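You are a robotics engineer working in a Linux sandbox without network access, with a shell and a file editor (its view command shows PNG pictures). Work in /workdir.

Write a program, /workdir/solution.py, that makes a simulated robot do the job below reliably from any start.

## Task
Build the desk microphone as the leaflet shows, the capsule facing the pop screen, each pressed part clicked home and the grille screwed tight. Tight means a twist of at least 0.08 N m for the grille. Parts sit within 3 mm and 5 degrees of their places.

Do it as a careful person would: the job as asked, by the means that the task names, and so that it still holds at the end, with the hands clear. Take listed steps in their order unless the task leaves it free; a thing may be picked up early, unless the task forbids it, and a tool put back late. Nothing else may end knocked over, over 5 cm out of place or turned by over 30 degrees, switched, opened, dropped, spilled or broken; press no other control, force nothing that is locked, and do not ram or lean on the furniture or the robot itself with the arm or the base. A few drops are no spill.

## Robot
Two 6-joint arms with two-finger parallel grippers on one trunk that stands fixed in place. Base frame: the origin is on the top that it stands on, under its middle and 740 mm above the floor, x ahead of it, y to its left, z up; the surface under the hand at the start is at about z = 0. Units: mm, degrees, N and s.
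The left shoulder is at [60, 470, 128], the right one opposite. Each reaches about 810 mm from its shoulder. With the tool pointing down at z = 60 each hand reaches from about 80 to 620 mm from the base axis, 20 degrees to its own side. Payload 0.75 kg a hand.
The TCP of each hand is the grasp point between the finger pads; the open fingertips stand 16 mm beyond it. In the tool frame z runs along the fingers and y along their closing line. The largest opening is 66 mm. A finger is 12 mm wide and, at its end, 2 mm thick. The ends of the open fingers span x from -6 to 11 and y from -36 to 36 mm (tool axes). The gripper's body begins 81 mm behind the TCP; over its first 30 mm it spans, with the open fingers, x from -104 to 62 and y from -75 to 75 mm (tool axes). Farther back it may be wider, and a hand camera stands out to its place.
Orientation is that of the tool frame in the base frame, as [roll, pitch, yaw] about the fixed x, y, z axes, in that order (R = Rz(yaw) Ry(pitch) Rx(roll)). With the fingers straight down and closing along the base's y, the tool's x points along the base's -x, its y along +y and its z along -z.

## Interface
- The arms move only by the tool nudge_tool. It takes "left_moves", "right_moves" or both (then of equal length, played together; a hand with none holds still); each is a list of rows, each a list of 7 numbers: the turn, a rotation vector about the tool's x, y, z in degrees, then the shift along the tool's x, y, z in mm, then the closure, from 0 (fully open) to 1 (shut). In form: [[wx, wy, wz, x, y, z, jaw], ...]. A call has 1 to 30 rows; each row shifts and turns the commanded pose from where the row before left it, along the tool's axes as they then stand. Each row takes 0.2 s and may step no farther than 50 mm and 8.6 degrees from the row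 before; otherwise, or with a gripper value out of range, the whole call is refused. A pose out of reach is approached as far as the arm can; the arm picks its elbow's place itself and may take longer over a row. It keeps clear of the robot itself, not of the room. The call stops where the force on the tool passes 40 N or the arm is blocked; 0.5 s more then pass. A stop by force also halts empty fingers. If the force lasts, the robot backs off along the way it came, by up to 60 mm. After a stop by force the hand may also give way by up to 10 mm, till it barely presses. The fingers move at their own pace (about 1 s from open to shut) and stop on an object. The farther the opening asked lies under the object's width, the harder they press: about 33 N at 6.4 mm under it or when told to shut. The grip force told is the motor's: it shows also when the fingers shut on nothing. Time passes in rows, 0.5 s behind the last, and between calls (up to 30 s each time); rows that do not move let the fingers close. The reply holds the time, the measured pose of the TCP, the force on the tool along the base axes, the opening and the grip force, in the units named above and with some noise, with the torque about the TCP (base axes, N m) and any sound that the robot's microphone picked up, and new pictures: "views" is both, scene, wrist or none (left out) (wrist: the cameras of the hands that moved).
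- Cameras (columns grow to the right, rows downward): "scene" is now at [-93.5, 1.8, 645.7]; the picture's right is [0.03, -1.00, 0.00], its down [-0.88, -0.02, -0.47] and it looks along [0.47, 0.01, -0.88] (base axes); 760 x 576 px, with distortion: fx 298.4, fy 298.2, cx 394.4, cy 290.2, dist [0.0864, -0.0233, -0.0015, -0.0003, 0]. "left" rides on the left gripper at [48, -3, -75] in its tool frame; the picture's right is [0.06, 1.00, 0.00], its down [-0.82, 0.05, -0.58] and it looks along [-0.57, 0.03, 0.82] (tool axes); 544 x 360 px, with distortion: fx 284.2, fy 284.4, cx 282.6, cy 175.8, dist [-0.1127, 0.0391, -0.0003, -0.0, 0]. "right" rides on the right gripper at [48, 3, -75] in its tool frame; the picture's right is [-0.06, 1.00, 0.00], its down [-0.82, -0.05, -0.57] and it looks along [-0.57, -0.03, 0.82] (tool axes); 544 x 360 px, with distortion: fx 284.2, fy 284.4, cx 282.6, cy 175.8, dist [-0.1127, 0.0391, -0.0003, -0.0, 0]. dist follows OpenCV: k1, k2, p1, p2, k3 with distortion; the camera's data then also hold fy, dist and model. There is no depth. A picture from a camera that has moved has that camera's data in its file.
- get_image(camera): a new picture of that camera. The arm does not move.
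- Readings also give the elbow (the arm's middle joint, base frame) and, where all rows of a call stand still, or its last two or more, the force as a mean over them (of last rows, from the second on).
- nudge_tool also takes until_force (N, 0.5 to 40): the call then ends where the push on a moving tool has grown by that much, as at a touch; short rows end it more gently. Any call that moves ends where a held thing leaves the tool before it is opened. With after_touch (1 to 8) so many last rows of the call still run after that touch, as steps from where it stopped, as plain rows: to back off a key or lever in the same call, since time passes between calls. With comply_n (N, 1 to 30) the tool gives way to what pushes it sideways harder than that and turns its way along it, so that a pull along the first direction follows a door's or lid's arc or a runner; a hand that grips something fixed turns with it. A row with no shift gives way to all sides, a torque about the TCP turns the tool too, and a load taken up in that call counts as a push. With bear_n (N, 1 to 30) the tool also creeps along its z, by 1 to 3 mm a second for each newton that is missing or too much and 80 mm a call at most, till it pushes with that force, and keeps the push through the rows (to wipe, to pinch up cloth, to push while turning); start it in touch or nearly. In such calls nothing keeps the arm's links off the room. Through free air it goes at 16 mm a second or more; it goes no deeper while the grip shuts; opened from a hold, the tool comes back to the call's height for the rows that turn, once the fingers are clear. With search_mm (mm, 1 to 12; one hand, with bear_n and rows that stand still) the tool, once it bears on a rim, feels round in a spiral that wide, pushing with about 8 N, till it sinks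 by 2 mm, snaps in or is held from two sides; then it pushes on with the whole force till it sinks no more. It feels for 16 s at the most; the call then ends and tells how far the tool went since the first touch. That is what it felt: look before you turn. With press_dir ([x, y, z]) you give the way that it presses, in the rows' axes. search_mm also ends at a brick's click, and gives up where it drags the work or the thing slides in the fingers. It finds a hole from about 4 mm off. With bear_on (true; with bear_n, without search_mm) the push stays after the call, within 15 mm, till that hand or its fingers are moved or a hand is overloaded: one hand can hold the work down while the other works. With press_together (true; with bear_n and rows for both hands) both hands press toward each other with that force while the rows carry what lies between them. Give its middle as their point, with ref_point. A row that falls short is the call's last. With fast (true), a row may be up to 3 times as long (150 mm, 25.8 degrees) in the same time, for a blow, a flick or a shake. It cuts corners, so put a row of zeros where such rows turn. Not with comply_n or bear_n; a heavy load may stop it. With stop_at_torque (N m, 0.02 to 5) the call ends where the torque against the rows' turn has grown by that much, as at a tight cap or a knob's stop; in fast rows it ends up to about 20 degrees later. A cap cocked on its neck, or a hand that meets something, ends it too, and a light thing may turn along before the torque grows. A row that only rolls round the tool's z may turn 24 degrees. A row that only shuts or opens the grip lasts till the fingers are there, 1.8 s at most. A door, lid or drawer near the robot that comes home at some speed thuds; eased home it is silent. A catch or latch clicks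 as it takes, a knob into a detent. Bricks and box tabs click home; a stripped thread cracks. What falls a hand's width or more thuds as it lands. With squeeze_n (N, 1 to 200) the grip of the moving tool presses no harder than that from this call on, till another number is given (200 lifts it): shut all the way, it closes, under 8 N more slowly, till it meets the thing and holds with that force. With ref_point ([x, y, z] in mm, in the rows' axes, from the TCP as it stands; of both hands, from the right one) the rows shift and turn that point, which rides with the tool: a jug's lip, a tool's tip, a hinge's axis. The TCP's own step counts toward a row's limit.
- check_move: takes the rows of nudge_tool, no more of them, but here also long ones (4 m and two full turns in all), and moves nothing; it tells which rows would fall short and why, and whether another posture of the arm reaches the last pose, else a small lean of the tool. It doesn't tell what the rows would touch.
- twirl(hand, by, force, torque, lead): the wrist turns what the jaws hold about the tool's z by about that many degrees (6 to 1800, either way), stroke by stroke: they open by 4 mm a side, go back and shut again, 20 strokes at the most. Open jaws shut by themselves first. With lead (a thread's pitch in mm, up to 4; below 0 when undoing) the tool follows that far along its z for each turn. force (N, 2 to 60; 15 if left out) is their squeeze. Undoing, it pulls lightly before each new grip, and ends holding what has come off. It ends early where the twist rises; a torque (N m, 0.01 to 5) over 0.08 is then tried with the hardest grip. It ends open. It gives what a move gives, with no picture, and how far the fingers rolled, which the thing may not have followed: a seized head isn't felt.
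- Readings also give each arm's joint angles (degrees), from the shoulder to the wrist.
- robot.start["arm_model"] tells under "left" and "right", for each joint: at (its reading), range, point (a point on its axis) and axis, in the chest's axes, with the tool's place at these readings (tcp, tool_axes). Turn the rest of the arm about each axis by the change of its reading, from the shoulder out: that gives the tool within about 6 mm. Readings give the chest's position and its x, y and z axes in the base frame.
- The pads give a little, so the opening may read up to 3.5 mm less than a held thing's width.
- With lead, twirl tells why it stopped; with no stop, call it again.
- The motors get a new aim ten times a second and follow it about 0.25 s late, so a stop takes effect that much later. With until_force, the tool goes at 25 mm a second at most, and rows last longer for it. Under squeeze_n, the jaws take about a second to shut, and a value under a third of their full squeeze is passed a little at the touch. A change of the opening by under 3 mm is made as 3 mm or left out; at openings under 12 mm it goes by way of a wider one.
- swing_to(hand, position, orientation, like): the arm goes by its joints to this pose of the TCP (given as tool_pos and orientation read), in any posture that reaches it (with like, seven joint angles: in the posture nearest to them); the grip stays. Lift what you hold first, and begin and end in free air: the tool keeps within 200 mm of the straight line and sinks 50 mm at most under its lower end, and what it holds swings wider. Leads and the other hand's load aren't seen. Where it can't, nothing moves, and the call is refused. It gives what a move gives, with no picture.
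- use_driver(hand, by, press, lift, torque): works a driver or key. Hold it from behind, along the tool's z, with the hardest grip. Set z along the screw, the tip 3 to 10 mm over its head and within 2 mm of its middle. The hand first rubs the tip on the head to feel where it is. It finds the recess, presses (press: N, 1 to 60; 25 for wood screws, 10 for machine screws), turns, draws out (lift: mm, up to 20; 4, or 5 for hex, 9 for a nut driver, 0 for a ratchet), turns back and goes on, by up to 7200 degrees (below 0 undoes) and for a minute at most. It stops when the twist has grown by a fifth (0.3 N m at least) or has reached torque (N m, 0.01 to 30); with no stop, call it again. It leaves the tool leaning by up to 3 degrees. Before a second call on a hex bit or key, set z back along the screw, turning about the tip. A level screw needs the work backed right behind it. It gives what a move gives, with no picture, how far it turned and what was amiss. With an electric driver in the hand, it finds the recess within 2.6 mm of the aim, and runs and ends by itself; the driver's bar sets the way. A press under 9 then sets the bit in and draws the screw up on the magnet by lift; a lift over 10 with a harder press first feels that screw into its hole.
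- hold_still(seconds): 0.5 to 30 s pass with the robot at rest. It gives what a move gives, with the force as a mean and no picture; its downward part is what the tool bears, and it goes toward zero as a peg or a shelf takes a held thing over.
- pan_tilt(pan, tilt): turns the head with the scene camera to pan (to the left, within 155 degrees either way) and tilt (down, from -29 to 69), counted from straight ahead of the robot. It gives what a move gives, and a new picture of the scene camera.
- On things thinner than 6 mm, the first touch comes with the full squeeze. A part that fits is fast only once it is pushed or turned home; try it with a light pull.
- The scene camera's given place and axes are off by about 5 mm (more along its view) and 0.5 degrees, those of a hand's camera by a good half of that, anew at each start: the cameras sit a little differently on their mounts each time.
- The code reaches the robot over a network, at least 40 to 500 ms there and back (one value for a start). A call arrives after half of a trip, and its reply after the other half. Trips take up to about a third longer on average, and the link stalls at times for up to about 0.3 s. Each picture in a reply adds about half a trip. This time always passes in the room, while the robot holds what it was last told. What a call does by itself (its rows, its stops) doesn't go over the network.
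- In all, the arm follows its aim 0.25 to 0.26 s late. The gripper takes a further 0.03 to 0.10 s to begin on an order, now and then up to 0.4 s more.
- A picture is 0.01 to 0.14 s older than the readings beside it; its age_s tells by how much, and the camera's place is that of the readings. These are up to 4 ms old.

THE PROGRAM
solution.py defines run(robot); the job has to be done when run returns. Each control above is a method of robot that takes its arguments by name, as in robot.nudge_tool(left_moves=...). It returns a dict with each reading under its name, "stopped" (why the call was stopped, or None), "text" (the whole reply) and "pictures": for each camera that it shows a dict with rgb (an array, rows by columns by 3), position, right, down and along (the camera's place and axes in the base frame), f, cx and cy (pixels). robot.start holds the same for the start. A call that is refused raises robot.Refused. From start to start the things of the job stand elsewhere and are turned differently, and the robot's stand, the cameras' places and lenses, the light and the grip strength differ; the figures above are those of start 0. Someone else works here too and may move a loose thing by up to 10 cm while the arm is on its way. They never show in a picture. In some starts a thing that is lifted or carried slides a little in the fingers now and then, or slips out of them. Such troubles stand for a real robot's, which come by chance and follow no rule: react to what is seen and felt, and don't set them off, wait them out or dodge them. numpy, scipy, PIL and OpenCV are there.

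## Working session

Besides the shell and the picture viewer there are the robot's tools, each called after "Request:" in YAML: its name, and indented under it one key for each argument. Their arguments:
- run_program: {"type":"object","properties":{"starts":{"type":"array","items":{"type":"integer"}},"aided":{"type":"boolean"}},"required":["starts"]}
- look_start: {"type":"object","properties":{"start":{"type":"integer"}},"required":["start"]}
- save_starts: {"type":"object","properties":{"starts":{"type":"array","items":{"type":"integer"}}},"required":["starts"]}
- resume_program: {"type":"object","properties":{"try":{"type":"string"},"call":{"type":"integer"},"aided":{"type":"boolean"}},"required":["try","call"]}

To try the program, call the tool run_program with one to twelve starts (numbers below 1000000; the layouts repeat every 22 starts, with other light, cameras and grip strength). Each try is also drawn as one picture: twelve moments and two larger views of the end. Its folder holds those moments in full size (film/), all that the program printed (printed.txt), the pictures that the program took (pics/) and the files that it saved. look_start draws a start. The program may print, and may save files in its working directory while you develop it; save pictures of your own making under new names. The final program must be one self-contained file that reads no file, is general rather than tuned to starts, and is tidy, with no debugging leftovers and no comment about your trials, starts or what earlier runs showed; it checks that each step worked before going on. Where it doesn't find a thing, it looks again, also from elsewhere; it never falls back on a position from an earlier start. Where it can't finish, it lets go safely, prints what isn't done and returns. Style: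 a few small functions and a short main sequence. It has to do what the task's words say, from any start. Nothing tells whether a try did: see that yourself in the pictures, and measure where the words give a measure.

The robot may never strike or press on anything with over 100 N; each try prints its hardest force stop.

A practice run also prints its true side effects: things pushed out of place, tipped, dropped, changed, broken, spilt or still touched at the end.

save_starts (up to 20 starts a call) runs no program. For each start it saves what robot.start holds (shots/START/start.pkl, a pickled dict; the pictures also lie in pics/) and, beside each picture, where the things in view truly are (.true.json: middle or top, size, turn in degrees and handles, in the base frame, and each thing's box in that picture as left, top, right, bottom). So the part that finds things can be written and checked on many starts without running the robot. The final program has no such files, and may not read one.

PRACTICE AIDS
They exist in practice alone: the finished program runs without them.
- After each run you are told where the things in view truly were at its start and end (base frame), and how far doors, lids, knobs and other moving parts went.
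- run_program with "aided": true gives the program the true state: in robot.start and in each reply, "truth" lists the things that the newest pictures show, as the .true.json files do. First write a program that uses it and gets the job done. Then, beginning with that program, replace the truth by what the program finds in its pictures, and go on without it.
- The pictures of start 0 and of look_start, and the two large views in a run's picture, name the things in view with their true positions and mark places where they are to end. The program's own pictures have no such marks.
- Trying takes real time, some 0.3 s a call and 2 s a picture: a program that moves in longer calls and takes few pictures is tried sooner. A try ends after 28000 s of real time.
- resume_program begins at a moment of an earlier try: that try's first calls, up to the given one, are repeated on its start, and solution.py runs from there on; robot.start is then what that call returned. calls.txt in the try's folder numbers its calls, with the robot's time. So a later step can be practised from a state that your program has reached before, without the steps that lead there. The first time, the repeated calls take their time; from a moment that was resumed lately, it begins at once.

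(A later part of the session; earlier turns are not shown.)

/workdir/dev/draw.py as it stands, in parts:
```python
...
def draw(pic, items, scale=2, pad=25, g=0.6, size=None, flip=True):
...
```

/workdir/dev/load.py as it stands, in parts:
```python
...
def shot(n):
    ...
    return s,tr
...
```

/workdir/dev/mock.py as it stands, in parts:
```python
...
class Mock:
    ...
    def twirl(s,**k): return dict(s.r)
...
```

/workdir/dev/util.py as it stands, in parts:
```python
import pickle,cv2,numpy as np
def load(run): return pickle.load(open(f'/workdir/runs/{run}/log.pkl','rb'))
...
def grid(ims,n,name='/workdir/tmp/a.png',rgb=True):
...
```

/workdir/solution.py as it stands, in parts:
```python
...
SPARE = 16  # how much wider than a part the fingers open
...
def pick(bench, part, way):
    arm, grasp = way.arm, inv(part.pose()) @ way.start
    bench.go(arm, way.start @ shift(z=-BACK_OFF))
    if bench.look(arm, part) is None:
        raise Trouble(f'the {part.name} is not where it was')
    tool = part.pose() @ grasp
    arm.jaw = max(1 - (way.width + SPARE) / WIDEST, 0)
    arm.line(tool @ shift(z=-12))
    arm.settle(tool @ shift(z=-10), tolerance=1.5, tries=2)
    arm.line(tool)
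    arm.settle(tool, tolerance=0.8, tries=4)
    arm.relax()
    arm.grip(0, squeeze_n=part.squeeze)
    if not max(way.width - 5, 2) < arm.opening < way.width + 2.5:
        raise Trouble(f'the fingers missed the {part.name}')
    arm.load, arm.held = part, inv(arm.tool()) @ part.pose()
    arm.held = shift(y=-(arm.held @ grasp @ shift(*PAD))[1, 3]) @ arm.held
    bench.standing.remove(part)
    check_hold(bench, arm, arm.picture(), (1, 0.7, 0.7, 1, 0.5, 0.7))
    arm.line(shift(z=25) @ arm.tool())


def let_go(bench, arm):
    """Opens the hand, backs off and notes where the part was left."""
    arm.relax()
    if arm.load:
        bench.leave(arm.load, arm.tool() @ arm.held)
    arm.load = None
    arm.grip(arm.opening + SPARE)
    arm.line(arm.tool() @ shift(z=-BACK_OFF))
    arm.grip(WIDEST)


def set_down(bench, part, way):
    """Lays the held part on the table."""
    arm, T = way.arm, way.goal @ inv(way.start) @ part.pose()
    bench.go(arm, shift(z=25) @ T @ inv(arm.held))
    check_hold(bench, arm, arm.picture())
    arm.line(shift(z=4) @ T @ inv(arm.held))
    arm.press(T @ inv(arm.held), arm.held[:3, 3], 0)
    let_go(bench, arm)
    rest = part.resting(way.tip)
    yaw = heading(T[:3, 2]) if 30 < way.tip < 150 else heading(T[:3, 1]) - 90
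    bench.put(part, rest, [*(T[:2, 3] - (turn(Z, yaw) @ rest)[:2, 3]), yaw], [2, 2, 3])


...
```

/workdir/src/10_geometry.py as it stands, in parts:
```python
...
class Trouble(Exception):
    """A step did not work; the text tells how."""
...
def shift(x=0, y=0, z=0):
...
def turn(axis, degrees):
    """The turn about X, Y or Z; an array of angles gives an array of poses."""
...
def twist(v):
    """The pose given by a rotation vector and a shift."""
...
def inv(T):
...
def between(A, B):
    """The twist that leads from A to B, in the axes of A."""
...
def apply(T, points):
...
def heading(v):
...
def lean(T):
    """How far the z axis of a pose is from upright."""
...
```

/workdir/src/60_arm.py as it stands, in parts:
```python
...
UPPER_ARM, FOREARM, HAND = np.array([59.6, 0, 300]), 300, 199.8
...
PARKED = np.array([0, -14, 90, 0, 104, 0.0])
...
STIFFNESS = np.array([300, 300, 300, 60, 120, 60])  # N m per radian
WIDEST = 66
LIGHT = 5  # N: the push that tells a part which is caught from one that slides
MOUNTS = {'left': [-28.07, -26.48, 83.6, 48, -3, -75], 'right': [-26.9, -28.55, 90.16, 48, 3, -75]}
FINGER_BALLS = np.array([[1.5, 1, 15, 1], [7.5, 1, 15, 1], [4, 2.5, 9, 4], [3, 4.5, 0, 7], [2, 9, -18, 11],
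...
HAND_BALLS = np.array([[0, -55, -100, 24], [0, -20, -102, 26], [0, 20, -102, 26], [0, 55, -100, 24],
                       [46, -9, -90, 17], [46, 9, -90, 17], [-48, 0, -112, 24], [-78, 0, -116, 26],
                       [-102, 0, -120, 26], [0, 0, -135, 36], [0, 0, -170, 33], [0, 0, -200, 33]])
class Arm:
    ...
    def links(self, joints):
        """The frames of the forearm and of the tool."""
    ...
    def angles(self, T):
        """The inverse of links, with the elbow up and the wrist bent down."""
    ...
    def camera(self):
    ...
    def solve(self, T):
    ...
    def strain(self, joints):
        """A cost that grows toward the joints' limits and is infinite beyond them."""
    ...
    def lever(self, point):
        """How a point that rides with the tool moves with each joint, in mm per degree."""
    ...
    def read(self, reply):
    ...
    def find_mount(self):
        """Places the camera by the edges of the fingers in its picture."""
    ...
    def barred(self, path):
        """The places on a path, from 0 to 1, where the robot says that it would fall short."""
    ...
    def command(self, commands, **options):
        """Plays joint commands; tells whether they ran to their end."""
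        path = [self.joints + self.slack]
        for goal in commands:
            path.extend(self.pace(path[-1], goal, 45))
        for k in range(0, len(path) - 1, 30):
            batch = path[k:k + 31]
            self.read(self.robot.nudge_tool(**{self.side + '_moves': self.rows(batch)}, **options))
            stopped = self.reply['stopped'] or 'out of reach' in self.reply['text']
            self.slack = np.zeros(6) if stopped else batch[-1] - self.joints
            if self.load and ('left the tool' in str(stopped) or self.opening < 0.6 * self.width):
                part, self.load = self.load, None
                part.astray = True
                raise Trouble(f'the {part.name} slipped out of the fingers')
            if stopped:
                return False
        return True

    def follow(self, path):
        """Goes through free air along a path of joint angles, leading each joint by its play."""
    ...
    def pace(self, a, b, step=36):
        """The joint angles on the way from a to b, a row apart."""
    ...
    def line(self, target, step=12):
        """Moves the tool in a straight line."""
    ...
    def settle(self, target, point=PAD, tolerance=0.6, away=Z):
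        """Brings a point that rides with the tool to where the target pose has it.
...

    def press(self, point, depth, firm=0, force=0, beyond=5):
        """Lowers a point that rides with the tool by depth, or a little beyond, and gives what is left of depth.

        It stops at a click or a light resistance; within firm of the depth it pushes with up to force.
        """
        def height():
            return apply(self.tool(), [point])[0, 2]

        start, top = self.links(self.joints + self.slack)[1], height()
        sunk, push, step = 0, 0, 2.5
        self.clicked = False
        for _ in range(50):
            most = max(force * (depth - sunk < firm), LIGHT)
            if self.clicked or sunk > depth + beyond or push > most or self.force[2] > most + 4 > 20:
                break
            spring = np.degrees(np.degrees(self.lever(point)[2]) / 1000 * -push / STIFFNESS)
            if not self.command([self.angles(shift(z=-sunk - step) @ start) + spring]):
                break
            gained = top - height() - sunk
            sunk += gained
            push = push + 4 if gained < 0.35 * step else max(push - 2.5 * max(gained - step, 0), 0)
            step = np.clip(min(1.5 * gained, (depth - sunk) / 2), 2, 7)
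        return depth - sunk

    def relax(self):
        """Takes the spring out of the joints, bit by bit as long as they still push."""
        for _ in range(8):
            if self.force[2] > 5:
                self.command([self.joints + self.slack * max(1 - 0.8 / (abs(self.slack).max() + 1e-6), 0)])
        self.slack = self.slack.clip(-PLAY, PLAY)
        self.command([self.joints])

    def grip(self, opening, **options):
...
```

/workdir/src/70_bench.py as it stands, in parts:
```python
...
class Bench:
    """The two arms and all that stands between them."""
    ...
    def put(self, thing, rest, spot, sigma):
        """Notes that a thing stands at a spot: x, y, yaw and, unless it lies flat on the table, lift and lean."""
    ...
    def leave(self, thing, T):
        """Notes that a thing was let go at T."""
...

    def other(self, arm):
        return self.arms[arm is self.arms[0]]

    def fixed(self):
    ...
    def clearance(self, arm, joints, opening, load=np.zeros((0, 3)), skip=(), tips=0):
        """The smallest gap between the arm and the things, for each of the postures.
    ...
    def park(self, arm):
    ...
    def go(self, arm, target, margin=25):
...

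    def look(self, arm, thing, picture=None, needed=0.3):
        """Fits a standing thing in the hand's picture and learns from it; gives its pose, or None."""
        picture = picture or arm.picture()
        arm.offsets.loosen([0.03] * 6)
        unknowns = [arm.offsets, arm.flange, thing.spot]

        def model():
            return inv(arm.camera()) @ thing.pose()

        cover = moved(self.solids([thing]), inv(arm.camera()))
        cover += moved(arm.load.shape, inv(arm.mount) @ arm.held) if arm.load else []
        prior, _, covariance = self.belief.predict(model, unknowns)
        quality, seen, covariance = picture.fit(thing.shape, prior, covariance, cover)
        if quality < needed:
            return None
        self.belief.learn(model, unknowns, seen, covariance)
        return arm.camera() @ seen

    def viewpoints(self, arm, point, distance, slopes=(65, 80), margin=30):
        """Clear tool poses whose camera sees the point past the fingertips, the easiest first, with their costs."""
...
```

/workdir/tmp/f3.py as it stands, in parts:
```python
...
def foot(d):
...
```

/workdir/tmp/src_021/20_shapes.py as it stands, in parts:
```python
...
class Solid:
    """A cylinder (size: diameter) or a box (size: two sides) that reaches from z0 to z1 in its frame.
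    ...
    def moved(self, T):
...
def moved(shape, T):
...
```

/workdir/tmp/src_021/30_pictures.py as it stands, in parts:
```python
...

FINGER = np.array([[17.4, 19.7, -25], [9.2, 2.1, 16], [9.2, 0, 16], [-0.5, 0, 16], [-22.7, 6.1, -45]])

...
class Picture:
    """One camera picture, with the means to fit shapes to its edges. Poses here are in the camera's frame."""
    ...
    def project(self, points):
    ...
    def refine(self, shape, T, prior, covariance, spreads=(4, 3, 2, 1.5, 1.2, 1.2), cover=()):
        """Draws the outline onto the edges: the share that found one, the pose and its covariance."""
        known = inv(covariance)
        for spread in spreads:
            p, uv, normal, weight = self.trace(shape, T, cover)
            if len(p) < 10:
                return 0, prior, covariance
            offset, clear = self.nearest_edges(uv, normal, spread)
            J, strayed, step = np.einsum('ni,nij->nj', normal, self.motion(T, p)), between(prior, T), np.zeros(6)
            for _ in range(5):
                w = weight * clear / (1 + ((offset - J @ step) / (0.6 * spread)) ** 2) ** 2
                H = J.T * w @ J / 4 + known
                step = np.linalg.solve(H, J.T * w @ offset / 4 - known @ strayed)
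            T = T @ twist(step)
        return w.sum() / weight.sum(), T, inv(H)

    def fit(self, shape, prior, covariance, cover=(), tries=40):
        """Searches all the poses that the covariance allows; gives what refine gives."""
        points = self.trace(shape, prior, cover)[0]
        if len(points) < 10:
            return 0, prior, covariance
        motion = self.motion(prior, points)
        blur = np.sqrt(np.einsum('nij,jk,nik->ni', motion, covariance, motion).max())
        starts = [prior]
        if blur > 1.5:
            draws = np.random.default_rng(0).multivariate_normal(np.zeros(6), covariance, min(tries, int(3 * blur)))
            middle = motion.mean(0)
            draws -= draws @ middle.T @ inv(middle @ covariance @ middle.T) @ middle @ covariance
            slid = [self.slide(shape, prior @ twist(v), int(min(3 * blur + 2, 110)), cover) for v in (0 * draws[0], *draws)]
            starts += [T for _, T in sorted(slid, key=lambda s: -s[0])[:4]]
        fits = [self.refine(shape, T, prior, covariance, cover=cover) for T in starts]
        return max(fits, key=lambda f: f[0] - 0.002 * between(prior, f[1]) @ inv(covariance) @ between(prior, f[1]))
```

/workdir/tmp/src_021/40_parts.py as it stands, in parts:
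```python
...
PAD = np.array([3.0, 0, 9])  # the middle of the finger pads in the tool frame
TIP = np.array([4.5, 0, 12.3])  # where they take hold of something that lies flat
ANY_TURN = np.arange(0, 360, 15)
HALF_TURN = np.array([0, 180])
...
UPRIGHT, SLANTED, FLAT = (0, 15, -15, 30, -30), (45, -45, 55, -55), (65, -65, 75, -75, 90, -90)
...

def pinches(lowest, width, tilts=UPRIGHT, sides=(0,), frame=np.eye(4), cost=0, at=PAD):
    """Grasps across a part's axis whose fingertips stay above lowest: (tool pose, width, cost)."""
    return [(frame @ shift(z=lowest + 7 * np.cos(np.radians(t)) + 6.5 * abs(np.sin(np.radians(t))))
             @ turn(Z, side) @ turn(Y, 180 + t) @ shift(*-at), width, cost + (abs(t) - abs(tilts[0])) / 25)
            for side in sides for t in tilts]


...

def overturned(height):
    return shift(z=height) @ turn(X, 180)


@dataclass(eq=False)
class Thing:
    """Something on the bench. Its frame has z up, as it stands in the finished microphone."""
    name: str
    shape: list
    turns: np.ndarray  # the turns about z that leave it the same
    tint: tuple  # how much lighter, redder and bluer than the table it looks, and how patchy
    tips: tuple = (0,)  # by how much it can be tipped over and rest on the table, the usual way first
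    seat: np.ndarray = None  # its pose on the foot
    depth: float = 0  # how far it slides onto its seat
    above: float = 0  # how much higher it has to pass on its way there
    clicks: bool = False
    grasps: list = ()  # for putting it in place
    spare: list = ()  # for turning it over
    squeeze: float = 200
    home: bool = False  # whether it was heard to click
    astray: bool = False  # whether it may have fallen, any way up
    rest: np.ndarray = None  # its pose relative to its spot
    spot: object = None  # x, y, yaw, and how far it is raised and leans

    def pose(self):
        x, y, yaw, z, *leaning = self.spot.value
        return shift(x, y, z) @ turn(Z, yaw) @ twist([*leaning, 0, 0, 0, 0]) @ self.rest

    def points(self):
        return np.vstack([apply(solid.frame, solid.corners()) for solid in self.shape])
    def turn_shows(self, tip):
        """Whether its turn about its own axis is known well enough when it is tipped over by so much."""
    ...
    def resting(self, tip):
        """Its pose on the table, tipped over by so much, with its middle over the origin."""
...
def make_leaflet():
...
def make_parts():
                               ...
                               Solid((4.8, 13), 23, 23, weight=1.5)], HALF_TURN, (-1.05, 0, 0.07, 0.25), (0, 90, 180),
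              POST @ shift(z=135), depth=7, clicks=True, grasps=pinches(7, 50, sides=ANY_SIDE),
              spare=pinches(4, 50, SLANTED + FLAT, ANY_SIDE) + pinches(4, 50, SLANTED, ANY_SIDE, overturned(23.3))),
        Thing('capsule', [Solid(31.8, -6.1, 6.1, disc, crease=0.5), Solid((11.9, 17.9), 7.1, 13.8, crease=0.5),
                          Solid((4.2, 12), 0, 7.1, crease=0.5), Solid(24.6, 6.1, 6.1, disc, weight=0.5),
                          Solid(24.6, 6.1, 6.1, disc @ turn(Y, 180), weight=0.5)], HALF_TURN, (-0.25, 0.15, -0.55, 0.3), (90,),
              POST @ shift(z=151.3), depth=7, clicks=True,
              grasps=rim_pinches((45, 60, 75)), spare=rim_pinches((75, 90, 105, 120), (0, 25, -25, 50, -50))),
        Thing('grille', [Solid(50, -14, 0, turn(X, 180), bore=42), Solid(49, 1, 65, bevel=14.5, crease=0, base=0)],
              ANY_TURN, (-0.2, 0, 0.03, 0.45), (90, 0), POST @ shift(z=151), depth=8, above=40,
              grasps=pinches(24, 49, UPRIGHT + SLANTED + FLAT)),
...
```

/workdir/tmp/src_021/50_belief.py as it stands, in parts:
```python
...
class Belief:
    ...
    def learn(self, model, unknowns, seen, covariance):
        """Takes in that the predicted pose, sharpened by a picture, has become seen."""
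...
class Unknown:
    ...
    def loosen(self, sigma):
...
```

View /workdir/tmp/a.png

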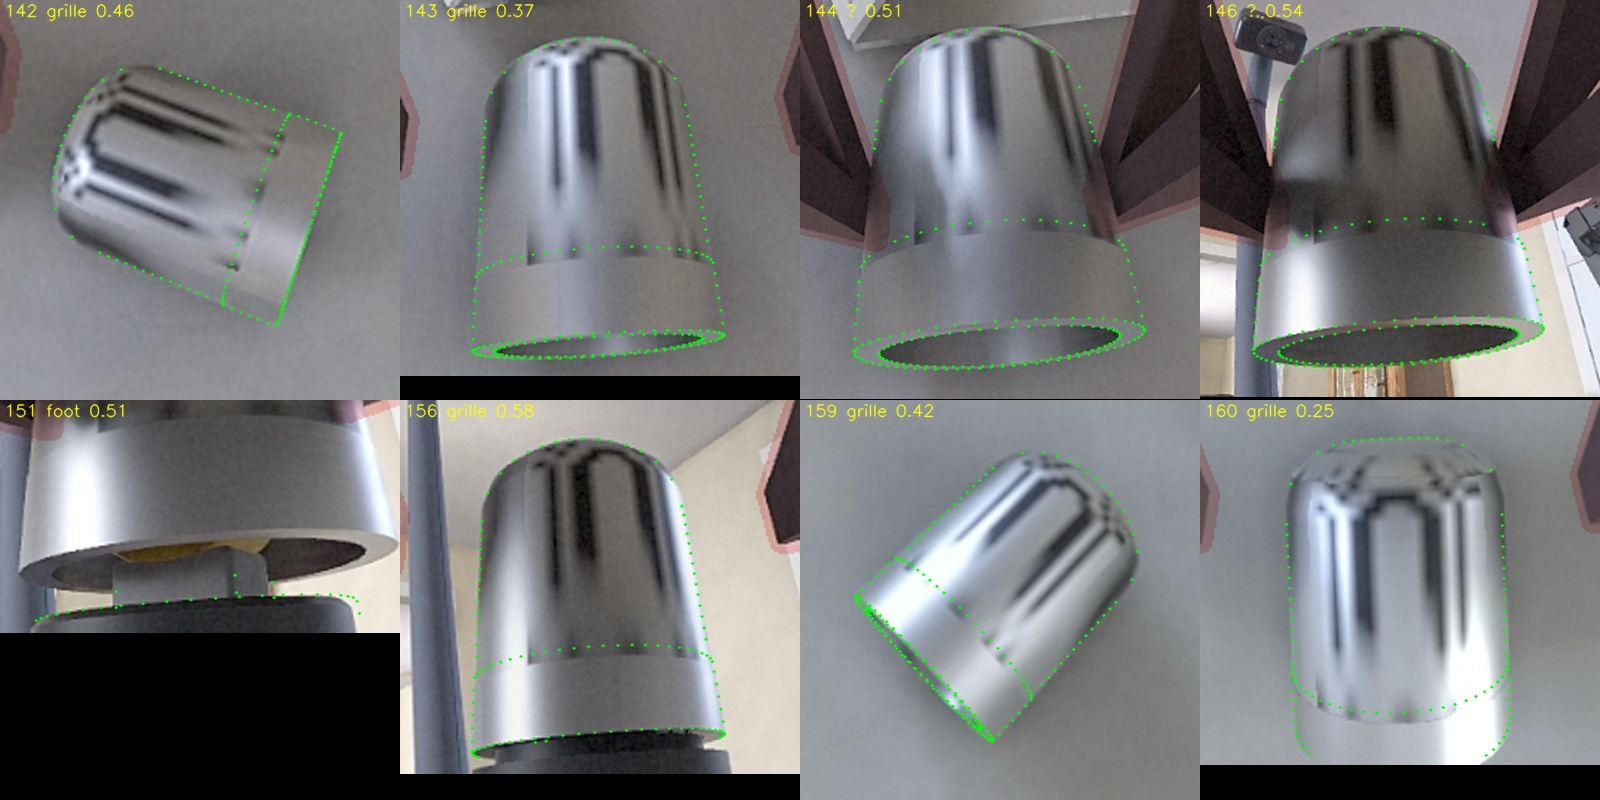

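```bash
cd /workdir; python3 - <<'E'
p='src/60_arm.py'; s=open(p).read()
a=s.index("    def press(self"); b=s.index("    def relax(self")
s=s[:a]+'''    def press(self, point, depth, firm=-np.inf, beyond=5):
        """Lowers a point that rides with the tool by depth, or a little beyond, and gives what is left of depth.

        It ends at a click or at a light resistance, but within firm of the depth it pushes hard.
        """
        def height():
            return apply(self.tool(), [point])[0, 2]

        start, top = self.links(self.joints + self.slack)[1], height()
        sunk, push, step, self.clicked = 0, 0, 2.5, False
        for _ in range(50):
            spent = push > (1.6 * HARD if depth - sunk < firm else LIGHT) or self.force[2] > HARD
            if spent or self.clicked or sunk > depth + beyond:
                break
            spring = np.degrees(np.degrees(self.lever(point)[2]) / 1000 * -push / STIFFNESS)
            if not self.command([self.angles(shift(z=-sunk - step) @ start) + spring]):
                break
            gained = top - height() - sunk
            sunk += gained
            push = push + 4 if gained < 0.35 * step else max(push - 2.5 * max(gained - step, 0), 0)
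            step = np.clip(min(1.5 * gained, (depth - sunk) / 2), 2, 7)
        return depth - sunk

'''+s[b:]
s=s.replace("LIGHT = 5  # N: the push that tells a part which is caught from one that slides\n","LIGHT, HARD = 9, 33  # N: the push that slides a part on, and the one that clicks it home\n")
open(p,'w').write(s)

p='src/30_pictures.py'; s=open(p).read()
s=s.replace('''        """Draws the outline onto the edges: the share that found one, the pose and its covariance."""''','''        """Draws the outline onto the edges: the share that found one, the pose and its covariance.

        Where little of the outline is in view, the share tends to UNSEEN.
        """''')
s=s.replace("""            if len(p) < 10:
                return 0, prior, covariance""","""            if len(p) < 10:
                return UNSEEN, prior, covariance""")
s=s.replace("""        if len(points) < 10:
            return 0, prior, covariance""","""        if len(points) < 10:
            return UNSEEN, prior, covariance""")
s=s.replace("return w.sum() / weight.sum(), T, inv(H)","return (w.sum() + 10 * UNSEEN) / (weight.sum() + 10), T, inv(H)")
s=s.replace("FINGER = np","SEEN, UNSEEN = 0.2, 0.3  # the share of an outline that has to lie on edges, and that of one out of view\nFINGER = np")
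open(p,'w').write(s)

p='src/40_parts.py'; s=open(p).read()
a=s.index("def pinches("); b=s.index("def overturned")
s=s[:a]+'''@dataclass(eq=False)
class Grasp:
    pose: np.ndarray  # of the tool, in the frame of the part
    width: float
    cost: float = 0

    @property
    def opening(self):
        return min(self.width + SPARE, WIDEST) if self.width else 0


def pinches(lowest, width, tilts=UPRIGHT, sides=(0,), frame=np.eye(4), cost=0, at=PAD):
    """Grasps across a part's axis whose fingertips stay above lowest."""
    return [Grasp(frame @ shift(z=lowest + 7 * np.cos(np.radians(t)) + 6.5 * abs(np.sin(np.radians(t))))
                  @ turn(Z, side) @ turn(Y, 180 + t) @ shift(*-at), width, cost + (abs(t) - abs(tilts[0])) / 25)
            for side in sides for t in tilts]


def rim_pinches(tilts, rolls=(0,)):
    """Grasps across the capsule's disc, which lies flat at first."""
    return [Grasp(shift(z=28.8) @ turn(X, roll) @ turn(Y, 180 + way * t) @ shift(*-TIP), 32)
            for t in tilts for roll in rolls for way in (1, -1)]


'''+s[b:]
s=s.replace("ANY_TURN = np","END = np.array([4.4, 0, 16])  # the end of the shut fingers\nWIDEST, SPARE = 66, 16  # how far the fingers open, and how much wider than a part\nANY_TURN = np",1)
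s=s.replace("Solid(50, -14, 0, turn(X, 180), bore=42)","Solid(50, -13.2, 0, turn(X, 180), bore=42)")
s=s.replace("POST @ shift(z=151), depth=8, above=40","POST @ shift(z=151), depth=10, above=38")
s=s.replace("""    home: bool = False  # whether it was heard to click
""","""    play: float = 4  # how far above its seat it may stand until it is pressed or screwed home
    home: bool = False  # whether it was heard to click
""")
s=s.replace("depth=10, above=38","depth=10, above=38, play=6.5")
open(p,'w').write(s)
p='src/60_arm.py'; s=open(p).read()
s=s.replace("WIDEST = 66\n","")
open(p,'w').write(s)

p='src/70_bench.py'; s=open(p).read()
s=s.replace("def look(self, arm, thing, picture=None, needed=0.3):","def look(self, arm, thing, picture=None):").replace("if quality < needed:","if quality < SEEN:")
s=s.replace("""learns from it; gives its pose, or None.\"\"\"""","""learns from it; tells whether it is there.\"\"\"""").replace("""            return None
        self.belief.learn(model, unknowns, seen, covariance)
        return arm.camera() @ seen""","""            return False
        self.belief.learn(model, unknowns, seen, covariance)
        return True""")
s=s.replace("""    def other(self, arm):""","""    def seat(self, part, T):
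        \"\"\"Of the poses in which a part may sit on the foot, the nearest to T.\"\"\"
        return min(part.seat @ turn(Z, part.turns), key=lambda seat: np.linalg.norm(between(self.foot.pose() @ seat, T)[:3]))

    def seated(self, part):
        \"\"\"Whether a part stands on its seat, or so little above it as it does before it is made fast.\"\"\"
        if part not in self.standing:
            return False
        miss = between(self.foot.pose() @ self.seat(part, part.pose()), part.pose())
        return np.linalg.norm(miss[:2]) < 6 and np.linalg.norm(miss[3:5]) < 4 and abs(miss[5]) < part.play + 1

    def other(self, arm):""")
open(p,'w').write(s)
E
cat > src/80_plans.py <<'E'
# ---------------------------------------------------------------- choosing grasps

BACK_OFF = 45  # how far behind a grasp the hand stops to look
HOVER = 18  # how far above everything a part is brought over its seat


def own_room(part, grasp):
    """The gap between a part and the body of the hand that holds it."""
    return min((solid.distance(apply(grasp.pose, HAND_BALLS[:, :3])) - HAND_BALLS[:, 3]).min() for solid in part.shape)


def holds(bench, part, T, grasps, lift=25, support=None):
    """The ways to hold a part at T, coming from behind and going up by lift: {(arm, grasp): [(cost, tool), ...]}."""
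    found = {}
    for arm, grasp in itertools.product(bench.arms, [grasp for grasp in grasps if own_room(part, grasp) > 6]):
        for tool in T @ turn(Z, part.turns) @ grasp.pose:
            if tool[2, 2] < 0.1 and np.linalg.norm(tool[:3, 3] - HAND * tool[:3, 2] - arm.shoulder) < 610:
                found.setdefault((arm, grasp.opening), []).append((grasp, tool))
    ways = {}
    for (arm, opening), options in found.items():
        tools = np.array([tool for _, tool in options])
        joints = arm.solve(np.array([tools, tools @ shift(z=-BACK_OFF), shift(z=lift) @ tools]))
        cost = arm.strain(joints).max(0) + np.where(np.ptp(joints, axis=0).max(-1) < 40, 0, np.inf)
        cost += 12 * np.maximum((tools @ arm.mount)[:, 2, 2] + 0.4, 0)  # a camera that looks up misses the table
        which = np.isfinite(cost)
        touch = bench.clearance(arm, joints[:, which], opening, skip=[part]).min(0)
        room = bench.clearance(arm, joints[:, which], opening, skip=[part, support], tips=20).min(0)
        cost[which] += np.where(touch > -0.5, 16 * np.maximum(1 - room / 22, 0) ** 3, np.inf)
        for k in np.argsort(cost)[:np.isfinite(cost).sum()]:
            ways.setdefault((arm, options[k][0]), []).append((cost[k], tools[k]))
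    return ways


@dataclass
class Carry:
    cost: float
    arm: Arm
    grasp: Grasp
    start: np.ndarray  # the tool's pose at the pick
    goal: np.ndarray  # and where it lets go
    tip: float = None  # how the part is to rest on the table; None: it goes to its seat


def carries(starts, goals, tip=None):
    """The ways for one hand to get from the starts to the goals, the easiest first."""
    found = []
    for arm, grasp in [key for key in starts if key in goals]:
        for (a, start), (b, goal) in itertools.product(starts[arm, grasp][:4], goals[arm, grasp][:3]):
            swing = abs(arm.solve(start) - arm.solve(goal)).max() / 200
            found.append(Carry(grasp.cost * (tip is None) + a + b + swing, arm, grasp, start, goal, tip))
    return sorted(found, key=lambda carry: carry.cost)


def permitted(arm, tool):
    """Whether the robot lets the hand come to this pose, and a little beyond, without meeting its own body."""
    around = arm.solve(np.array([shift(x, y) @ tool for x, y in ((4, 0), (0, 4), (-4, 0), (0, -4))]))
    above = around[0] * [1, 0, 0, 1, 1, 1] + PARKED * [0, 1, 1, 0, 0, 0]
    path = np.vstack([np.linspace(arm.joints, above, 8)[1:], np.linspace(above, around[0], 6)[1:], around])
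    return max(arm.barred(path), default=0) < 0.8


def first_permitted(ways):
    known = {}
    for way in ways[:60]:
        for tool in (way.start, way.goal):
            if (way.arm, tool.tobytes()) not in known:
                known[way.arm, tool.tobytes()] = permitted(way.arm, tool)
            if not known[way.arm, tool.tobytes()]:
                break
        else:
            return way
    return None


def free_places(bench, part, tip):
    """Poses on the table, well clear of all else, where a part could be laid: the handiest first."""
    rest, solids = part.resting(tip), bench.fixed() + bench.solids([part])
    yaws = (0,) if tip in (0, 180) else range(0, 360, 30)
    spots = np.array(list(itertools.product(range(60, 361, 20), range(-320, 321, 20), [15])))
    room = np.min([solid.distance(spots) for solid in solids], 0)
    merit, places = np.minimum(room, 90) - np.linalg.norm(spots - [220, 0, 0], axis=1) / 8, []
    while len(places) < 8 * len(yaws) and merit.max() > -np.inf:
        spot = spots[merit.argmax()]
        merit[np.linalg.norm(spots - spot, axis=1) < 70] = -np.inf
        places += [shift(*spot[:2]) @ turn(Z, yaw) @ rest for yaw in yaws]
    return [T for T in places if min(solid.distance(apply(T, part.points())).min() for solid in solids) > 15]


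def plan(bench, part, to_seat=True):
    """The next carry: straight to the seat, else to a place on the table from which the seat is easier to reach."""
    holder = bench.holder()
    if holder:
        seating = [Grasp(inv(holder.held), holder.width)]
        starts = {(holder, seating[0]): [(0, holder.tool())]}
    else:
        seating = part.grasps
        starts = holds(bench, part, part.pose(), [*part.grasps, *part.spare], support=bench.rack)
    seats = holds(bench, part, bench.foot.pose() @ part.seat, seating, part.depth + part.above + HOVER, bench.foot)
    best = first_permitted(carries(starts, seats)) if to_seat and part.turn_shows(lean(part.pose())) else None
    if best and best.cost < 9:
        return best
    relays = []
    for tip in sorted(part.tips):
        for T in free_places(bench, part, tip):
            there = holds(bench, part, T, dict.fromkeys(grasp for _, grasp in [*starts, *seats]))
            onward = carries(there, seats) if part.turn_shows(tip) else []
            for way in carries(starts, there, tip)[:4]:
                way.cost += onward[0].cost + 4 if onward else 40 + tip
                relays.append(way)
        if relays and min(way.cost for way in relays) < 40:
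            break
    best = first_permitted(sorted(relays + [best] * bool(best), key=lambda way: way.cost))
    if best is None:
        raise Trouble(f'no hand can take the {part.name} further')
    return best


E
cat > src/85_steps.py <<'E'
# ---------------------------------------------------------------- handling parts

ASIDES = [(0, 0), (0, 0), *(1.2 * turn(Z, np.array([0, 180, 60, 240, 120, 300]))[:, :2, 0])]


def check_hold(bench, arm, picture, sigma=(0.3, 0.7, 0.3, 0.5, 0.2, 0.5)):
    """Fits the held part in the hand's picture, as it was and as if it had slid in the fingers a little or far."""
    prior, cover = inv(arm.mount) @ arm.held, moved(bench.solids(), inv(arm.camera()))
    A = np.column_stack([between(arm.held, shift(*PAD) @ twist(v) @ shift(*-PAD) @ arm.held) for v in np.eye(6)])
    best = 0.15
    for spread in (sigma, (1, 5, 2, 3, 0.4, 3), (3, 20, 6, 8, 0.5, 8)):
        quality, seen, _ = picture.fit(arm.load.shape, prior, A * np.square(spread) @ A.T, cover)
        if quality > 1.1 * best + 0.03:
            best, arm.held = quality, arm.mount @ seen


def let_go(bench, arm):
    """Opens the hand, backs off and notes where the part was left."""
    arm.relax()
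    if arm.load:
        bench.leave(arm.load, arm.tool() @ arm.held)
    arm.load = None
    arm.grip(arm.opening + SPARE)
    arm.line(arm.tool() @ shift(z=-BACK_OFF))
    arm.grip(WIDEST)


def pick(bench, part, way):
    """Looks at a part from just behind the grasp, takes it and lifts it."""
    arm, grasp = way.arm, inv(part.pose()) @ way.start
    bench.go(arm, way.start @ shift(z=-BACK_OFF))
    if not bench.look(arm, part):
        raise Trouble(f'the {part.name} is not where it was')
    tool = part.pose() @ grasp
    arm.jaw = 1 - way.grasp.opening / WIDEST
    arm.line(tool @ shift(z=-18))
    arm.settle(tool, tolerance=0.9, away=-tool[:3, 2])
    arm.relax()
    arm.grip(0, squeeze_n=part.squeeze)
    if not max(way.grasp.width - 5, 2) < arm.opening < way.grasp.width + 2.5:
        arm.grip(max(way.grasp.opening - SPARE, arm.opening))
        let_go(bench, arm)
        part.spot.loosen([5, 5, 5, 0, 0, 0])
        raise Trouble(f'the fingers missed the {part.name}')
    arm.load, arm.held, arm.width = part, inv(arm.tool()) @ part.pose(), arm.opening
    arm.held = shift(y=-(arm.held @ grasp @ shift(*PAD))[1, 3]) @ arm.held
    bench.standing.remove(part)
    check_hold(bench, arm, arm.picture(), (1, 0.7, 0.7, 1, 0.5, 0.7))
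    arm.line(shift(z=25) @ arm.tool())


def set_down(bench, part, way):
    """Lays the held part on the table."""
    arm = way.arm
    T = min(way.goal @ inv(way.grasp.pose) @ turn(Z, part.turns),
            key=lambda T: np.linalg.norm(between(T @ inv(arm.held), way.goal)[:3]))
    bench.go(arm, shift(z=25) @ T @ inv(arm.held))
    check_hold(bench, arm, arm.picture())
    arm.settle(shift(z=4) @ T @ inv(arm.held), arm.held[:3, 3], 1.5)
    arm.press(arm.held[:3, 3], 4)
    let_go(bench, arm)
    rest = part.resting(way.tip)
    yaw = heading(T[:3, 2]) if 30 < way.tip < 150 else heading(T[:3, 1]) - 90
    bench.put(part, rest, [*(T[:2, 3] - (turn(Z, yaw) @ rest)[:2, 3]), yaw], [2, 2, 3])


def fit_on(bench, part, way):
    """Brings the held part over its seat, lowers it and presses it home; where it catches, it aims again."""
    arm, hover = way.arm, part.depth + part.above + HOVER
    seat = bench.seat(part, way.goal @ arm.held)

    def target(height):
        return shift(z=height) @ bench.foot.pose() @ seat @ inv(arm.held)

    def height():
        return (arm.tool() @ arm.held - bench.foot.pose() @ seat)[2, 3]

    def take_aim():
        picture = arm.picture()
        check_hold(bench, arm, picture)
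        return bench.look(arm, bench.foot, picture)

    bench.go(arm, target(hover))
    if not take_aim():
        bench.foot.spot.loosen([5, 5, 3, 0, 0, 0])
        raise Trouble('the foot is not where it was')
    arm.line(target(hover - 9))
    caught = part.depth
    for aside in ASIDES:
        arm.line(target(caught + 6), 8)
        take_aim()
        arm.settle(shift(*aside) @ target(caught + 3), arm.held[:3, 3], 0.5)
        arm.press(arm.held[:3, 3], height(), part.play if part.clicks else -np.inf)
        part.home = arm.clicked
        arm.relax()
        bench.foot.spot.loosen([0.3, 0.3, 0.2, 0, 0, 0])
        take_aim()
        if part.home or height() < part.play:
            let_go(bench, arm)
            bench.look(arm, bench.foot)
            bench.look(arm, part)
            return
        caught = part.depth if height() > part.depth - 6 else height()
    arm.line(target(hover))
    raise Trouble(f'the {part.name} does not go onto its seat')


def reach_over(bench, part, grasps):
    """Brings a hand to a seated part in one of the grasps, a look away from it; gives the arm and the tool's pose."""
    tops = holds(bench, part, bench.foot.pose() @ part.seat @ shift(z=part.play / 2), grasps, 0, bench.foot)
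    way = first_permitted(carries(tops, tops))
    if way is None:
        raise Trouble(f'no hand reaches the top of the {part.name}')
    grasp = inv(bench.foot.pose()) @ way.start
    bench.go(way.arm, way.start @ shift(z=-BACK_OFF))
    picture = way.arm.picture()
    if not (bench.look(way.arm, bench.foot, picture) and bench.look(way.arm, part, picture)):
        raise Trouble(f'the {part.name} is not where it was')
    return way.arm, bench.foot.pose() @ grasp


def push_home(bench, part):
    """Presses a seated part down with the shut fingertips until it clicks."""
    top = shift(z=part.points()[:, 2].max() + 3)
    arm, tool = reach_over(bench, part, [Grasp(top @ turn(Y, 180 + t) @ shift(*-END), 0, abs(t) / 5) for t in UPRIGHT])
    arm.grip(0)
    arm.line(tool @ shift(z=-12))
    arm.settle(tool, END)
    arm.press(END, 3 + part.play / 2, np.inf, beyond=3)
    part.home = arm.clicked
    arm.relax()
    arm.line(shift(z=20) @ arm.tool())
    arm.grip(WIDEST)
    if not part.home:
        raise Trouble(f'the {part.name} does not click')


def screw_down(bench, part):
    """Turns the seated grille from above until a further try gains nothing."""
    arm, tool = reach_over(bench, part, [Grasp(shift(z=48) @ turn(Y, 180), 50)])
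    tool = tool @ twist(arm.flange.value)
    arm.line(tool @ shift(z=-18))
    arm.settle(tool)
    arm.relax()
    for _ in range(6):
        reply = arm.read(bench.robot.twirl(hand=arm.side, by=720, force=25, torque=0.15, lead=1.0))
        part.home = 'torque asked for' in str(reply['stopped']) and reply['fingers rolled'] < 10
        if part.home:
            break
    arm.slack = np.zeros(6)
    let_go(bench, arm)
    if not part.home:
        raise Trouble(f'the {part.name} does not get tight')


E
cat > src/90_main.py <<'E'
# ---------------------------------------------------------------- the job

def get_ready(bench):
    """Parks the arms, finds the things and calibrates each arm by looking at the foot from three sides."""
    for arm in bench.arms:
        arm.find_mount()
        arm.line(shift(z=max(330 - arm.tool()[2, 3], 1)) @ arm.tool(), 30)
        arm.follow(arm.pace(arm.joints, PARKED))
    survey(bench)
    for arm in bench.arms:
        used = []
        for distance in (300, 240, 240):
            views = bench.viewpoints(arm, bench.foot.pose()[:3, 3] + 20 * Z, distance, (55, 70, 85), 45)
            used.append(min(views, key=lambda view: view[0] + sum(
                4 * max(0, 1 - np.linalg.norm(between(T, view[1])[:3]) / 80) for T in used))[1])
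            bench.go(arm, used[-1], 45)
            bench.look(arm, bench.foot)


def install(bench, part):
    """Brings one part to its seat and makes it fast there; after a trouble it looks afresh and goes on from there."""
    troubles = 0
    for _ in range(12):
        try:
            if not bench.seated(part):
                locate(bench, part)
            if not bench.seated(part):
                way = plan(bench, part)
                if not way.arm.load:
                    pick(bench, part, way)
                (fit_on if way.tip is None else set_down)(bench, part, way)
            if bench.seated(part):
                if part.make_fast and not part.home:
                    part.make_fast(bench, part)
                bench.standing.remove(part)
                bench.foot.shape += moved(part.shape, part.seat)
                return
        except Trouble as trouble:
            troubles += 1
            print(f'{part.name}: {trouble}')
            if troubles > 6:
                break
    raise Trouble(f'the {part.name} could not be fitted')


E
python3 - <<'E'
p='/workdir/src/90_main.py'; s=open(p).read()
s=s.replace("""                if part.make_fast and not part.home:
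                    part.make_fast(bench, part)
""","""                if (part.clicks or part.screws) and not part.home:
                    (screw_down if part.screws else push_home)(bench, part)
""")
s+='''def clear_hands(bench):
    """Lays down what a hand still holds and parks the arms."""
    arm = bench.holder()
    if arm:
        set_down(bench, arm.load, plan(bench, arm.load, to_seat=False))
    for arm in bench.arms:
        bench.park(arm)


def run(robot):
    bench = Bench(robot)
    missing = list(bench.parts)
    try:
        get_ready(bench)
        while missing:
            install(bench, missing[0])
            missing.pop(0)
    except (Trouble, robot.Refused) as trouble:
        print(f'Stopped: {trouble}. Not fitted: {", ".join(part.name for part in missing)}.')
    try:
        clear_hands(bench)
    except (Trouble, robot.Refused) as trouble:
        print(f'The hands are not clear: {trouble}.')
'''
open(p,'w').write(s)
p='/workdir/src/40_parts.py'; s=open(p).read()
s=s.replace("    clicks: bool = False\n","    clicks: bool = False\n    screws: bool = False\n").replace("play=6.5","play=6.5, screws=True").replace("whether it was heard to click","whether it was heard to click or felt to be tight")
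open(p,'w').write(s)
p='/workdir/src/70_bench.py'; s=open(p).read()
s=s.replace("    def other(self, arm):","""    def holder(self):
        return next((arm for arm in self.arms if arm.load), None)

    def other(self, arm):""")
open(p,'w').write(s)
E
```

```text
(no output)
```

```bash
cd /workdir; cat dev/draw.py; cat > tmp/c5.py <<'E'
exec(open('/workdir/dev/load.py').read())
ims=[]
for n in (0,4,13,19,7,10):
    s,tr=shot(n); p=Picture(s['pictures']['scene']); t=tr['microphone leaflet']; print(n,t['centre'],t['size'],t['yaw'],t.get('tilt'))
    th=make_leaflet(); T=shift(*t['centre'][:2])@turn(Z,t['yaw'])
    im=draw(p,[(th.shape,inv(p.camera)@T)],scale=1,pad=None,flip=False,g=.8)
    ims.append(cv2.resize(im[60:420,130:660],None,fx=1,fy=1))
grid(ims,3)
E
python3 tmp/c5.py; python3 - <<'E'
import pickle
L=pickle.load(open('/workdir/dev/layouts.pkl','rb'))
print([(k,*[int(x) for x in l['microphone leaflet']['centre'][:2]],int(l['microphone leaflet']['yaw'])) for k,l in enumerate(L) if 'microphone leaflet' in l], len(L))
E
```

```text
import cv2, numpy as np
def draw(pic, items, scale=2, pad=25, g=0.6, size=None, flip=True):
    im = (255 * (pic.rgb / 255.) ** g).astype(np.uint8)
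    im = np.where(pic.free[..., None] > 0, im, im * [1, .8, .8]).astype(np.uint8)
    U=[pic.trace(*it)[1] for it in items]; A=np.concatenate(U+[np.zeros((0,2))]); H,W=im.shape[:2]
    if pad is None or len(A)<3: lo,hi=np.array([0,0]),np.array([W,H])
    else:
        c=(A.min(0)+A.max(0))/2; h=max((A.max(0)-A.min(0)).max()/2+pad,30)
        lo=np.maximum(c-h,0).astype(int); hi=np.minimum(c+h,[W,H]).astype(int)
    im=im[lo[1]:hi[1],lo[0]:hi[0]]
    if size: scale=size/max(im.shape[:2])
    im = cv2.resize(im, None, fx=scale, fy=scale, interpolation=cv2.INTER_CUBIC)
    for k, uv in enumerate(U):
        for a in (uv-lo + .5) * scale - .5:
            cv2.circle(im, tuple(int(x) for x in np.round(a * 16)), 14, [(0, 255, 0), (255, 0, 255), (255, 255, 0), (0, 255, 255)][k % 4], -1, cv2.LINE_AA, 4)
    return np.ascontiguousarray(im[::-1,::-1]) if flip else im
0 [483.0, -55.0, 133.0] [420.0, 193.0, 265.0] -83.0 0
4 [481.0, 64.0, 133.0] [420.0, 193.0, 265.0] -91.0 0
13 [493.0, -42.0, 133.0] [420.0, 193.0, 265.0] -88.0 0
19 [483.0, -53.0, 133.0] [420.0, 193.0, 265.0] -91.0 0
7 [495.0, 11.0, 133.0] [420.0, 193.0, 265.0] -88.0 0
10 [471.0, 93.0, 133.0] [420.0, 193.0, 265.0] -91.0 0
[(0, 483, -55, -83), (1, 506, 81, -91), (2, 510, 9, -91), (3, 480, 25, -88), (4, 481, 64, -91), (5, 478, -40, -90), (7, 495, 11, -88), (8, 454, 76, -87), (9, 473, 43, -91), (10, 471, 93, -91), (11, 481, -13, -88), (12, 508, 155, -90), (13, 493, -42, -88), (14, 507, 28, -88), (17, 482, -36, -92), (18, 488, 33, -87), (19, 483, -53, -91), (20, 474, 87, -95), (21, 431, 81, -86)] 22
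```

View /workdir/tmp/a.png

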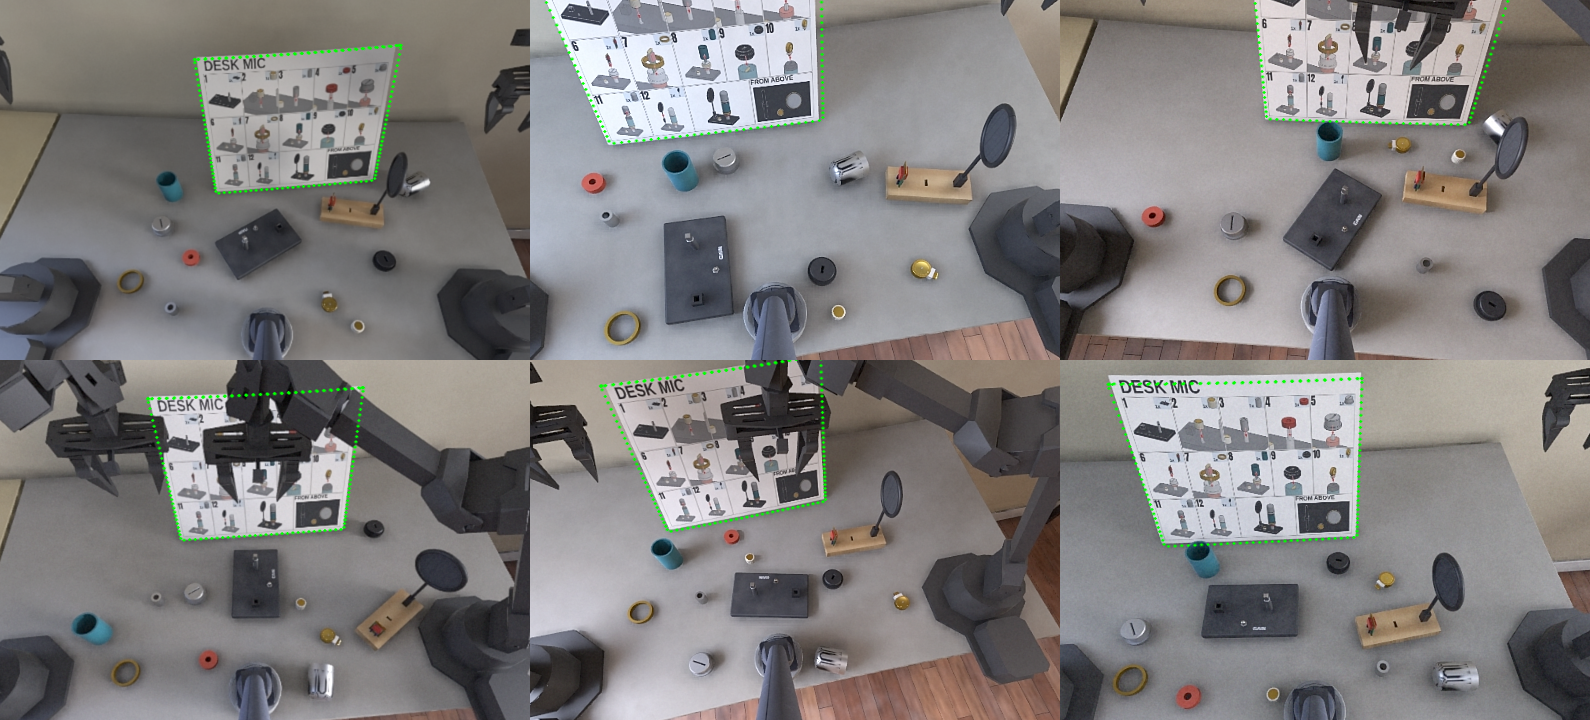

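```bash
cd /workdir; cat > tmp/c6.py <<'E'
exec(open('/workdir/dev/load.py').read())
ims=[]
for n in (10,0,4):
    s,tr=shot(n); p=Picture(s['pictures']['scene']); t=tr['microphone leaflet']
    th=make_leaflet(); T=shift(*t['centre'][:2])@turn(Z,t['yaw'])
    q,S,_=p.fit(th.shape,inv(p.camera)@T,np.diag([1,1,1,8,8,8.])**2)
    F=S@shift(0,-96)@turn(X,-27)
    g=np.stack(np.meshgrid(np.arange(-220,220.),[-4.],np.arange(310,-10,-1.)),-1)[0].transpose(1,0,2)
    uv=p.project(apply(F,g.reshape(-1,3))).reshape(*g.shape[:2],2).astype(np.float32)
    im=cv2.remap(p.rgb,uv,None,cv2.INTER_CUBIC)
    for x in range(-200,201,50): cv2.line(im,(x+220,310),(x+220,319),(255,0,0))
    for z in range(0,301,50): cv2.line(im,(430,310-z),(439,310-z),(255,0,0))
    ims.append(im); print(q)
grid(ims,3)
E
python3 tmp/c6.py
```

```text
0.551854227844228
0.6003089047415741
0.4227878368493429
```

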